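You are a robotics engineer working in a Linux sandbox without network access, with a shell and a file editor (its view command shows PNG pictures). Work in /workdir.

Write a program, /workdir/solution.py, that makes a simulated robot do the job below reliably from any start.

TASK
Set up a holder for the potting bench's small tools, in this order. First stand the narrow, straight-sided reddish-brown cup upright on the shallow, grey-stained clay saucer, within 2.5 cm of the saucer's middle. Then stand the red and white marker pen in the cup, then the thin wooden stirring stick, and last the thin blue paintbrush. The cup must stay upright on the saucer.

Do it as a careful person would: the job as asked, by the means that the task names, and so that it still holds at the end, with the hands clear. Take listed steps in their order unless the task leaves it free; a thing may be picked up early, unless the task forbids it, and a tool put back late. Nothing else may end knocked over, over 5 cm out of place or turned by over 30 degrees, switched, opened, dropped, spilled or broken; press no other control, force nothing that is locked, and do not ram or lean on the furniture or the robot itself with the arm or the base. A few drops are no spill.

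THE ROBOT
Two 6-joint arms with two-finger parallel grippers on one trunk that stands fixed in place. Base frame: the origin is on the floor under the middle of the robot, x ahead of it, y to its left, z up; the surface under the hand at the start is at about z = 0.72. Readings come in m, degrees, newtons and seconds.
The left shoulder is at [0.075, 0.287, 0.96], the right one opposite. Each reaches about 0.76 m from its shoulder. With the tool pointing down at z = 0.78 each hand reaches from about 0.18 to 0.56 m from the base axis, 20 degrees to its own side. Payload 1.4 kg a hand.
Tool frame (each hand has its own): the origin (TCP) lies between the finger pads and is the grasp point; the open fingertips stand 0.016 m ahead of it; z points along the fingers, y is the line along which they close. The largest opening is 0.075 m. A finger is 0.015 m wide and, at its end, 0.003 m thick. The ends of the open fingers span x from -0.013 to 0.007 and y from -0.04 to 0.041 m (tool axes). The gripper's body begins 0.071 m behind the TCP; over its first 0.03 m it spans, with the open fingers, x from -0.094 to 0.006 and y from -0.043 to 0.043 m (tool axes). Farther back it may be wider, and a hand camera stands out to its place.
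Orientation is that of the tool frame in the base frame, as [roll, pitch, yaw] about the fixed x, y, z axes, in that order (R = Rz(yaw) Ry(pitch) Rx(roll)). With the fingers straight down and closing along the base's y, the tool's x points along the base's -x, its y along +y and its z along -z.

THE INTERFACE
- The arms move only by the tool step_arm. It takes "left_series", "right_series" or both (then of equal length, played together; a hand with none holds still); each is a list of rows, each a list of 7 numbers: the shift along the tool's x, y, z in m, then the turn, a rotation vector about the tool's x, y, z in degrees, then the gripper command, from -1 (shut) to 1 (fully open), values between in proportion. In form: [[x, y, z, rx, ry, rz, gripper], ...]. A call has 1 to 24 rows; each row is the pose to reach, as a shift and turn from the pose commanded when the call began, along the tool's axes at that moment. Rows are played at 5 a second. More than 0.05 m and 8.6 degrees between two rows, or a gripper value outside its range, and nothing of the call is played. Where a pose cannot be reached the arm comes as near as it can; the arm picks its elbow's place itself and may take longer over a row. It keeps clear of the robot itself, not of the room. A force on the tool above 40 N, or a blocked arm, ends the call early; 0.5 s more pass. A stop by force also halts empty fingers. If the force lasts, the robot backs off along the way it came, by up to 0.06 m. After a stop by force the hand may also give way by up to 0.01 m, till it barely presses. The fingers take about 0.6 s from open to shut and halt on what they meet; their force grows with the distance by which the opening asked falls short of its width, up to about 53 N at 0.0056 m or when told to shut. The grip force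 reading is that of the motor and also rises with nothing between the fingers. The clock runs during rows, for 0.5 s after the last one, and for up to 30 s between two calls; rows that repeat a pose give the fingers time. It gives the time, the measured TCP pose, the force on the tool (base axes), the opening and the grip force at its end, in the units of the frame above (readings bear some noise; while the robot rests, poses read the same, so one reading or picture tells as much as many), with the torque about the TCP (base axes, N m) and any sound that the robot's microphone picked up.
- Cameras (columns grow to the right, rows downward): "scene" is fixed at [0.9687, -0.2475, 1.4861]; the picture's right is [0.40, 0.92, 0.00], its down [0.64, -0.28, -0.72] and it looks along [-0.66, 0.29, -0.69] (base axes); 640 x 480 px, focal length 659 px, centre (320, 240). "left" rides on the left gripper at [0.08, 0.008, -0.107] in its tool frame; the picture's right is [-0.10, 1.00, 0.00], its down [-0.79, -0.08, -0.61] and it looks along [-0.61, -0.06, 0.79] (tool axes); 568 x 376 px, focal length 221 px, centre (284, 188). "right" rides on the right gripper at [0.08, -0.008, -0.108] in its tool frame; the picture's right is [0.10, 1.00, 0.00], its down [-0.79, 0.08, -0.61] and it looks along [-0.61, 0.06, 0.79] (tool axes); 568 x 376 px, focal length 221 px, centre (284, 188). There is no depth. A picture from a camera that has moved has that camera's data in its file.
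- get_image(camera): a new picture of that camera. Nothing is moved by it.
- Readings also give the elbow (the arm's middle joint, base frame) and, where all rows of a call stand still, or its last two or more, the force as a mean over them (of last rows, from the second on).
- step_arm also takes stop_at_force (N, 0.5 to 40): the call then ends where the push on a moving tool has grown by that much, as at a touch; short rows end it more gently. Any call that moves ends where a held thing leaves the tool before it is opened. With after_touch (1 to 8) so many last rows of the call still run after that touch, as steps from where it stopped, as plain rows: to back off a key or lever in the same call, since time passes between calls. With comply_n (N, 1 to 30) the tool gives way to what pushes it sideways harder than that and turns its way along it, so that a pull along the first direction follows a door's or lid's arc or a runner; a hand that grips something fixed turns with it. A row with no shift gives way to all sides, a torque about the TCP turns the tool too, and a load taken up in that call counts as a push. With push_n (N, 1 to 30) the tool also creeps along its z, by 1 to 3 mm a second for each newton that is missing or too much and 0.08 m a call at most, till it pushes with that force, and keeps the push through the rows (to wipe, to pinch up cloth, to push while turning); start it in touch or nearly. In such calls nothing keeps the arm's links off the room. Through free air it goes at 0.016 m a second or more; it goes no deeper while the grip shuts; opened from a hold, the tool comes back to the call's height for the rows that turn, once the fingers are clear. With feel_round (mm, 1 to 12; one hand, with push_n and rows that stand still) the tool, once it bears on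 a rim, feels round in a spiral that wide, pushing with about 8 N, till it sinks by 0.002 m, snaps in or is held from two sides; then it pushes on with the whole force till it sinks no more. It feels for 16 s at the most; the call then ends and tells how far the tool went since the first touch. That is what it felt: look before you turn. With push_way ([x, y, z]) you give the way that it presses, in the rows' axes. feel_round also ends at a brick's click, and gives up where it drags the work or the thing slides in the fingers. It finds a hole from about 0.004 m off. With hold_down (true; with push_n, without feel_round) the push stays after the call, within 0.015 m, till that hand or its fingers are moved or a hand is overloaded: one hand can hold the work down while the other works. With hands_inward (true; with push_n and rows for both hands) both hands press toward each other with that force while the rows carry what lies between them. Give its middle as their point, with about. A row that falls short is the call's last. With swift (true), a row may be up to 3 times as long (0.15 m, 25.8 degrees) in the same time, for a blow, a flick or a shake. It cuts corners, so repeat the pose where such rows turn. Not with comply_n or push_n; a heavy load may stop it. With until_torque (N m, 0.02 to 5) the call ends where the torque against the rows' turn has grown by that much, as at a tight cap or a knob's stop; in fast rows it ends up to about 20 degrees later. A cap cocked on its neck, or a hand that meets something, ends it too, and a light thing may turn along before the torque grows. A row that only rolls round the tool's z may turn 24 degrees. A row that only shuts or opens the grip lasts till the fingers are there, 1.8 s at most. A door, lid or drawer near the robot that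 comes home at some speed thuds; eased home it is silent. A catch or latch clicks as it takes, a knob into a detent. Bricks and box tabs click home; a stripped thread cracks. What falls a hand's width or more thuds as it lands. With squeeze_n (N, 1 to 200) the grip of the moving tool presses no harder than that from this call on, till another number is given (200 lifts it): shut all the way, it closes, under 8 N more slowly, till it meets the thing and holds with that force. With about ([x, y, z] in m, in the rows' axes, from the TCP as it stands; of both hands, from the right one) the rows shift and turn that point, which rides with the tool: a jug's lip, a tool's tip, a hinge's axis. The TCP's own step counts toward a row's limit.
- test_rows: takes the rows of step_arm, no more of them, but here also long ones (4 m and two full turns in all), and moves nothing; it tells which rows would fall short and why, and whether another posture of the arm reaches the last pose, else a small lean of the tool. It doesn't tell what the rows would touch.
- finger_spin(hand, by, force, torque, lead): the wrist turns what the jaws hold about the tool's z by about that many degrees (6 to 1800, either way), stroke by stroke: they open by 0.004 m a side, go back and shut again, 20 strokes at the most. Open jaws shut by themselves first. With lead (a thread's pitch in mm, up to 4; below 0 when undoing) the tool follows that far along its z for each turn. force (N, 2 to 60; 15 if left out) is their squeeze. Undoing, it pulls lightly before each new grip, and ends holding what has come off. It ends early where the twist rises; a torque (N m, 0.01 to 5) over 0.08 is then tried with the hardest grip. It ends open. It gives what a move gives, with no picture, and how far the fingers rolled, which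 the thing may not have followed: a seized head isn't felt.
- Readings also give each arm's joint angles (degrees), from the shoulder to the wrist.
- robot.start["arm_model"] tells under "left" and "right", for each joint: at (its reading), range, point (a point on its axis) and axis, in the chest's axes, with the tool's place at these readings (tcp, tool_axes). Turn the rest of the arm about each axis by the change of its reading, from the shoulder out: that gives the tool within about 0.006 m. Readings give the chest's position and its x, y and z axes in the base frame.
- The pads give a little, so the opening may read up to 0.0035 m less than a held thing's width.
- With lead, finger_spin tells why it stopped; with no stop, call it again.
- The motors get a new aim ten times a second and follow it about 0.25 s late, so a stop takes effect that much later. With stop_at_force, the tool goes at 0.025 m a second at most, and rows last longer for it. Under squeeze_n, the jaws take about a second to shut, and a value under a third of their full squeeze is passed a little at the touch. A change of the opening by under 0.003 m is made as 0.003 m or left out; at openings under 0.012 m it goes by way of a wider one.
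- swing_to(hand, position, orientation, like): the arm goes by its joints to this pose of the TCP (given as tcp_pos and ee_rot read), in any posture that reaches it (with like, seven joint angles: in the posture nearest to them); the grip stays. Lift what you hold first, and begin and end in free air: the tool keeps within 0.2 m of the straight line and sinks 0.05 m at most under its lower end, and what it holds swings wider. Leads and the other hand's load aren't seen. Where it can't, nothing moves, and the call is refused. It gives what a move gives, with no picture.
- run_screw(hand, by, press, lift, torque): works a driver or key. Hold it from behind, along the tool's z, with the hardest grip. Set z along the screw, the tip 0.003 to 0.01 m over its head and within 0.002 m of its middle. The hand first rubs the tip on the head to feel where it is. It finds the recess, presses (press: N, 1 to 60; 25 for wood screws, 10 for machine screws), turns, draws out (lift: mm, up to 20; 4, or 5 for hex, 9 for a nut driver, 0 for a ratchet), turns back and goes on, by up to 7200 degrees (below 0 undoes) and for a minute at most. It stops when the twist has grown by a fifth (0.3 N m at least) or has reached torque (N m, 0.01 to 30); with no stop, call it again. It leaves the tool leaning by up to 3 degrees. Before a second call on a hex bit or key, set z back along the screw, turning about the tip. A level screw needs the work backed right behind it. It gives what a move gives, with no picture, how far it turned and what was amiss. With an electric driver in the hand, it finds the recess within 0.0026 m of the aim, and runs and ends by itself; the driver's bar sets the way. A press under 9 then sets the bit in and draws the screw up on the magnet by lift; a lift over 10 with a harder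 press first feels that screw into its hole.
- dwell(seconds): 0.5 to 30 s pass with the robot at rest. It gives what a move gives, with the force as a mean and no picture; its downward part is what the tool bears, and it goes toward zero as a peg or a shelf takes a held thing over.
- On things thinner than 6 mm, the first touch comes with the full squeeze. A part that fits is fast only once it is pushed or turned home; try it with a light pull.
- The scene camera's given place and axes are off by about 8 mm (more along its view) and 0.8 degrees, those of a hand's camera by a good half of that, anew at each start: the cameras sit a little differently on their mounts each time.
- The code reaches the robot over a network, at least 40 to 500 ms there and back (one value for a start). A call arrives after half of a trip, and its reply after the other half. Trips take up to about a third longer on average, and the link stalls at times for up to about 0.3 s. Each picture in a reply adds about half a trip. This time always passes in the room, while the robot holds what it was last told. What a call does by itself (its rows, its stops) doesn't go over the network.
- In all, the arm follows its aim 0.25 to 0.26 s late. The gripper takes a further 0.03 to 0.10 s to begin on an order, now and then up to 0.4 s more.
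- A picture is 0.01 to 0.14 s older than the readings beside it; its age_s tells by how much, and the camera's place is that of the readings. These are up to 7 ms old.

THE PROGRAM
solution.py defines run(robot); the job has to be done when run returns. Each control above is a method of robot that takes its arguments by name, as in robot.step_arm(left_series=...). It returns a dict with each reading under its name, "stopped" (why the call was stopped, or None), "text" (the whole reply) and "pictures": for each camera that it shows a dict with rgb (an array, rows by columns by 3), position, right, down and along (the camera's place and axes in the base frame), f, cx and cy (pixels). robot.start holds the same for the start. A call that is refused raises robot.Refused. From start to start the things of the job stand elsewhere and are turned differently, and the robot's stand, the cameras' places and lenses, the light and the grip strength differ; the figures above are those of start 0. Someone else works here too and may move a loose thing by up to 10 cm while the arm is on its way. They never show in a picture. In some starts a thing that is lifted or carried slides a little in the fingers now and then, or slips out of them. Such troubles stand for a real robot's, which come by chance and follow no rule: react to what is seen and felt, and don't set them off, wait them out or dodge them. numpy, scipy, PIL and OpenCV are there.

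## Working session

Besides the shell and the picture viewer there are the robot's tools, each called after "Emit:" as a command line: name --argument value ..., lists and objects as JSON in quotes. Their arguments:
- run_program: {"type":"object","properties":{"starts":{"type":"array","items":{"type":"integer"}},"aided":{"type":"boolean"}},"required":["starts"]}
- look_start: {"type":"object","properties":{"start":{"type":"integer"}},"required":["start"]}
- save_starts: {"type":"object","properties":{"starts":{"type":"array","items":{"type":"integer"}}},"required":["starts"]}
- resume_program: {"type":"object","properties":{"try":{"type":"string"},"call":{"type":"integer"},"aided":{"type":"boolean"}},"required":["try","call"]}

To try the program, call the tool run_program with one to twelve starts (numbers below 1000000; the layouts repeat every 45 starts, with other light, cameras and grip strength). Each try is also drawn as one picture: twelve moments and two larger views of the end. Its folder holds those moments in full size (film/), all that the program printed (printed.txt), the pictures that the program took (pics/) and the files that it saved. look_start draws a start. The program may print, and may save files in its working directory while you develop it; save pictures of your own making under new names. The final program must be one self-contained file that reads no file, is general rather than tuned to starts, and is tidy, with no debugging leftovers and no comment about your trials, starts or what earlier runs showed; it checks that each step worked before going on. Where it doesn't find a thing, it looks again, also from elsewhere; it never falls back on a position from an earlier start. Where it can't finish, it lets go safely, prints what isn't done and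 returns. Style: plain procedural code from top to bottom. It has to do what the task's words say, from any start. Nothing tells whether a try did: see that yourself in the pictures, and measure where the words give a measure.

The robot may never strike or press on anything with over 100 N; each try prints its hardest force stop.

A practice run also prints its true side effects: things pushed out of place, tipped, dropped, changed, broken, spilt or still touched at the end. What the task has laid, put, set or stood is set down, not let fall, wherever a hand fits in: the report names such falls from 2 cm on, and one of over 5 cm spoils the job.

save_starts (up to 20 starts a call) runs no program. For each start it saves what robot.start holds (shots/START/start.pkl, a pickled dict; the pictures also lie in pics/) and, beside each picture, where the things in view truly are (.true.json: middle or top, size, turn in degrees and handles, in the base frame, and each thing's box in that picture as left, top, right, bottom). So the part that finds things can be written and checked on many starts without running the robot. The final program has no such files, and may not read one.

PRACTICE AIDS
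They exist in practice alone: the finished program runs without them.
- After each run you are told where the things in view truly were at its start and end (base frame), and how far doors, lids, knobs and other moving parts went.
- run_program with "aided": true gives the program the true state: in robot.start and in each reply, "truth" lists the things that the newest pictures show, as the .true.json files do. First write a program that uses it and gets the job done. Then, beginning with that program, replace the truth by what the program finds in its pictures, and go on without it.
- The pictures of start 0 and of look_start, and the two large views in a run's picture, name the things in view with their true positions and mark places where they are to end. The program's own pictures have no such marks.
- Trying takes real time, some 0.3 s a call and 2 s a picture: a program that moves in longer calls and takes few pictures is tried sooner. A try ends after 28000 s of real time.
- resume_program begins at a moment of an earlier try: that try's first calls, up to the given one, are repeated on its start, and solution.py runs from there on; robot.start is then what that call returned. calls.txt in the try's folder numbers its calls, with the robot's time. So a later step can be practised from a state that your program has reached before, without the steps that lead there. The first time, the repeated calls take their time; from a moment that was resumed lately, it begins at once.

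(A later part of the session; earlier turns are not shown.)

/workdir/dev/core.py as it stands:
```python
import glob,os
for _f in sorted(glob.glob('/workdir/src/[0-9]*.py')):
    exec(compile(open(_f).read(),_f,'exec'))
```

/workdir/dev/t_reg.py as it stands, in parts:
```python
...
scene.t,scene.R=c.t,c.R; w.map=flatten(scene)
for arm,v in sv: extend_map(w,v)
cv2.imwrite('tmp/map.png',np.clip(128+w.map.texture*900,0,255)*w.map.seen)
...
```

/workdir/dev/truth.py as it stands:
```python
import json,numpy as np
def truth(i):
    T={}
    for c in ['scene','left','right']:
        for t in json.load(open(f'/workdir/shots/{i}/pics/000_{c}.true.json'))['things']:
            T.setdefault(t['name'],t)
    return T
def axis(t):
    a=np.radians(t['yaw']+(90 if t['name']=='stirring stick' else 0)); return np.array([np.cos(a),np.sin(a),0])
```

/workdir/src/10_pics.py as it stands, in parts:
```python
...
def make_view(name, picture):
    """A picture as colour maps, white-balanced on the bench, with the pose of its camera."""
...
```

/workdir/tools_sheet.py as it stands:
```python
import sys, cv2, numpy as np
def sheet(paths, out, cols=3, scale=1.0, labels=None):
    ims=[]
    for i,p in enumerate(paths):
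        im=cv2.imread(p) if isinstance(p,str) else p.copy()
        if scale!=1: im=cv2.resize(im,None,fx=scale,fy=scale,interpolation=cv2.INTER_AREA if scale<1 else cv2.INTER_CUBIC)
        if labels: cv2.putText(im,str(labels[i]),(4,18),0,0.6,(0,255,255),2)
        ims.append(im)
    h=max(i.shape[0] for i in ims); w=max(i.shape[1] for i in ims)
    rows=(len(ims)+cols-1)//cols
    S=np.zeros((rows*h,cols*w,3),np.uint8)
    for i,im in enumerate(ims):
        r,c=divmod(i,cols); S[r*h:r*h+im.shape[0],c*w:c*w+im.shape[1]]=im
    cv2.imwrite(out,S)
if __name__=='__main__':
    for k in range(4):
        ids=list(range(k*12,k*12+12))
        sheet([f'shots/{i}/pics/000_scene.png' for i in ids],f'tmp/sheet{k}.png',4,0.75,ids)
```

```bash
cd /workdir && sed -i 's/print(arm.hand,v.exact,len(getattr(v,.points.,\[\])),v.gap\[:3\]\*1000,v.gap\[3:\]\/DEG,np.sqrt(np.diag(v.doubt))\*\[1000,1000,1000,57,57,57\],time.time()-t)/print(arm.hand,v.exact,len(getattr(v,"points",[])),*((v.gap[:3]*1000,v.gap[3:]\/DEG,np.sqrt(np.diag(v.doubt))*[1000,1000,1000,57,57,57]) if v.exact else ()),time.time()-t)/; s/for arm,v in sv: extend_map(w,v)/for arm,v in sv:\n    if v.exact: extend_map(w,v)/' dev/t_reg.py && python3 dev/t_reg.py
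```

```text
left [-6.4 -4.2 -3.4]
right [-2.   1.3 -3.8]
left True 472 [10.8 -4.  -0.8] [-0.4 -1.7 -1.2] [0.4 0.4 0.3 0.1 0.1 0. ] 0.45066094398498535
left False 0 0.055706024169921875
left True 285 [12.1 -1.5  1.3] [-0.  -1.5 -0.7] [0.4 0.4 0.4 0.1 0.1 0.1] 0.40409374237060547
left True 199 [16.1 -0.2  0.3] [ 0.6 -1.7 -1.2] [0.8 0.6 1.2 0.1 0.1 0.1] 0.3351588249206543
right True 127 [12.2 -4.6 -1.3] [-3.4 -1.3  2.6] [1.3 1.  0.5 0.3 0.4 0.1] 0.3057420253753662
right True 153 [12.7 -2.5 -4.8] [-4.3 -1.1  1.7] [0.6 0.5 0.4 0.2 0.2 0.1] 0.28893136978149414
right True 129 [12.7 -4.3 -3.2] [-3.9 -0.7  2.7] [0.4 0.4 0.3 0.1 0.1 0.1] 0.24651861190795898
right True 190 [13.2 -4.1 -5.1] [-4.3 -1.1  1.4] [0.7 0.6 0.5 0.2 0.2 0.1] 0.2329404354095459
scene [-10.3 -13.6  -3.8] [ 0.6  0.1 -0.2] 0.22567057609558105
2 ('left', [0.36, 0.05, 0.8], 0, 0, 0) True 240 [ 0.2 -0.7 -0.3] [ 0.  -0.1 -0.1] [0.3 0.3 0.3 0.1 0.1 0.1] 0.26
3 ('left', [0.36, 0.05, 0.77], 0, 0, 60) True 90 [ 1.1  1.2 -0.6] [ 0.1 -0.   0.3] [0.5 0.4 0.7 0.2 0.3 0.1] 0.17
4 ('left', [0.36, 0.05, 0.77], 0, 0, -60) True 68 [-0.4  0.  -0.3] [ 0.3 -0.3 -0.2] [0.5 0.6 0.7 0.3 0.3 0.1] 0.20
5 ('left', [0.36, 0.05, 0.77], 0, 0, -100) True 75 [-0.9  0.3 -0.3] [ 0.  0. -0.] [0.4 0.6 0.7 0.5 0.1 0.1] 0.22
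6 ('left', [0.36, 0.05, 0.77], 0, 0, 100) True 95 [-0.4  0.6 -0.3] [ 0.1 -0.   0.1] [0.6 0.4 0.7 0.2 0.5 0.1] 0.22
7 ('left', [0.3, 0.0, 0.78], 0, -15, 0) True 188 [ 3.1  0.6 -2.1] [-0.2 -0.3  0.3] [0.3 0.3 0.3 0.1 0.1 0.1] 0.27
8 ('left', [0.42, 0.1, 0.8], 0, 20, 0) True 240 [-1.1 -0.2  0.4] [ 0.1  0.1 -0.2] [0.3 0.4 0.3 0.1 0.1 0.1] 0.26
9 ('left', [0.55, 0.1, 0.85], 0, 40, 0) True 337 [-1.4 -0.3 -0.2] [ 0.1  0.1 -0.1] [0.3 0.4 0.3 0.  0.1 0.1] 0.35
10 ('left', [0.55, 0.1, 0.9], 0, 60, 0) True 200 [-1.1 -0.1 -0.3] [ 0.1  0.1 -0.1] [0.5 0.7 0.4 0.1 0.1 0.1] 0.25
11 ('left', [0.55, 0.1, 0.92], 0, 80, 0) False 0 0.07
13 ('left', [0.55, 0.1, 0.92], 0, 60, -90) True 43 [-1.7 -0.4 -1.2] [ 0.2  0.2 -0. ] [1.1 1.3 1.  0.3 0.3 0.1] 0.16
14 ('left', [0.5, 0.1, 0.92], 60, 60, 0) True 257 [-0.2  1.7 -0.6] [0.  0.2 0.1] [0.6 0.7 0.6 0.1 0.1 0.1] 0.27
15 ('left', [0.5, 0.1, 0.92], -50, 60, 0) True 462 [-1.4 -1.1  0.1] [ 0.   0.1 -0. ] [0.4 0.3 0.4 0.1 0.  0.1] 0.38
16 ('left', [0.45, 0.1, 0.92], -80, 60, 180) True 754 [-0.9 -0.7 -0.2] [ 0.1 -0.5 -0.1] [0.4 0.3 0.3 0.  0.  0.1] 0.56
18 ('left', [0.36, 0.05, 0.8], 0, 0, 0) True 234 [0.9 1.2 0.3] [ 0.  -0.   0.2] [0.3 0.3 0.3 0.1 0.1 0.1] 0.25
21 ('right', [0.33, -0.1, 0.8], 0, 0, 0) True 151 [ 2.4 -0.2  0.9] [-0.1 -0.1 -0.3] [0.3 0.4 0.4 0.1 0.1 0.1] 0.22
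23 ('right', [0.33, -0.1, 0.78], 0, 0, -60) True 167 [ 2.  -0.4  0. ] [-0.4  0.2 -0.1] [0.4 0.3 0.3 0.1 0.1 0.1] 0.22
24 ('right', [0.33, -0.05, 0.78], 0, -10, 0) True 129 [3.4 0.5 0.5] [ 0.1 -0.3 -0.2] [0.4 0.5 0.4 0.3 0.1 0.1] 0.22
26 ('right', [0.6, -0.1, 0.88], 0, 50, 0) True 370 [-2.4  3.9  0.2] [-0.   0.3  0.3] [0.4 0.4 0.3 0.1 0.1 0.1] 0.31
27 ('right', [0.55, 0.0, 0.92], 0, 80, 0) False 0 0.07
cup [ 0.8 -6.4  0. ] [0.4300000071525574, 0.699999988079071, -0.019999999552965164, 0.699999988079071, 0.7699999809265137, 0.5899999737739563, 0.3799999952316284, -0.07000000029802322, 0.5400000214576721] 0.8926889896392822
saucer [ 1.3 -5.5  0. ] [0.6399999856948853, 0.6100000143051147, -0.05999999865889549, 0.7599999904632568, 0.28999999165534973, 0.5600000023841858, 0.5, 0.3499999940395355, 0.5699999928474426] 0.7883081436157227
marker [ 2.4 -4.6  0. ] [0.6700000166893005, 0.3400000035762787, -0.05000000074505806, 0.6600000262260437, 0.7200000286102295, 0.5899999737739563, 0.25, 0.41999998688697815, 0.23999999463558197] 1.1329138278961182
stick [ 4.1 -5.5  0. ] [0.550000011920929, 0.7099999785423279, 0.0, 0.6200000047683716, 0.3799999952316284, 0.3799999952316284, 0.3199999928474426, 0.14000000059604645, 0.36000001430511475] 1.132530927658081
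brush [ 2.  -2.8 -0.5] [0.6700000166893005, 0.6200000047683716, 0.03999999910593033, 0.0, 0.5099999904632568, 0.5699999928474426, 0.1899999976158142, 0.25, 0.17000000178813934] 1.2534339427947998[ WARN:0@4.010] global loadsave.cpp:1063 imwrite_ Unsupported depth image for selected encoder is fallbacked to CV_8U.
```

```bash
cd /workdir && cat > dev/t_bare.py <<'EOF'
import sys; sys.path.insert(0,'/workdir/dev'); sys.path.insert(0,'/workdir')
from core import *
import pickle
from tools_sheet import sheet
L=pickle.load(open('runs/005_start0/log.pkl','rb'))
ims=[]
P=[('scene',L[0]['pics']['scene']),('left',L[12]['pics']['left']),('right',L[20]['pics']['right'])]
for i in [13,56,26,1,10]:
    s=pickle.load(open(f'/workdir/shots/{i}/start.pkl','rb'))
    P+=[(c,s['pictures'][c]) for c in (['scene','left','right'] if i in(13,56) else ['scene'])]
for n,p in P:
    v=make_view(n,p); im=p['rgb'][...,::-1].copy(); im[v.bare==0]=im[v.bare==0]*0.5+np.array([0,127,0]); ims.append(im)
sheet(ims,'tmp/a.png',4,0.75)
EOF
python3 dev/t_bare.py
```

```text
(no output)
```

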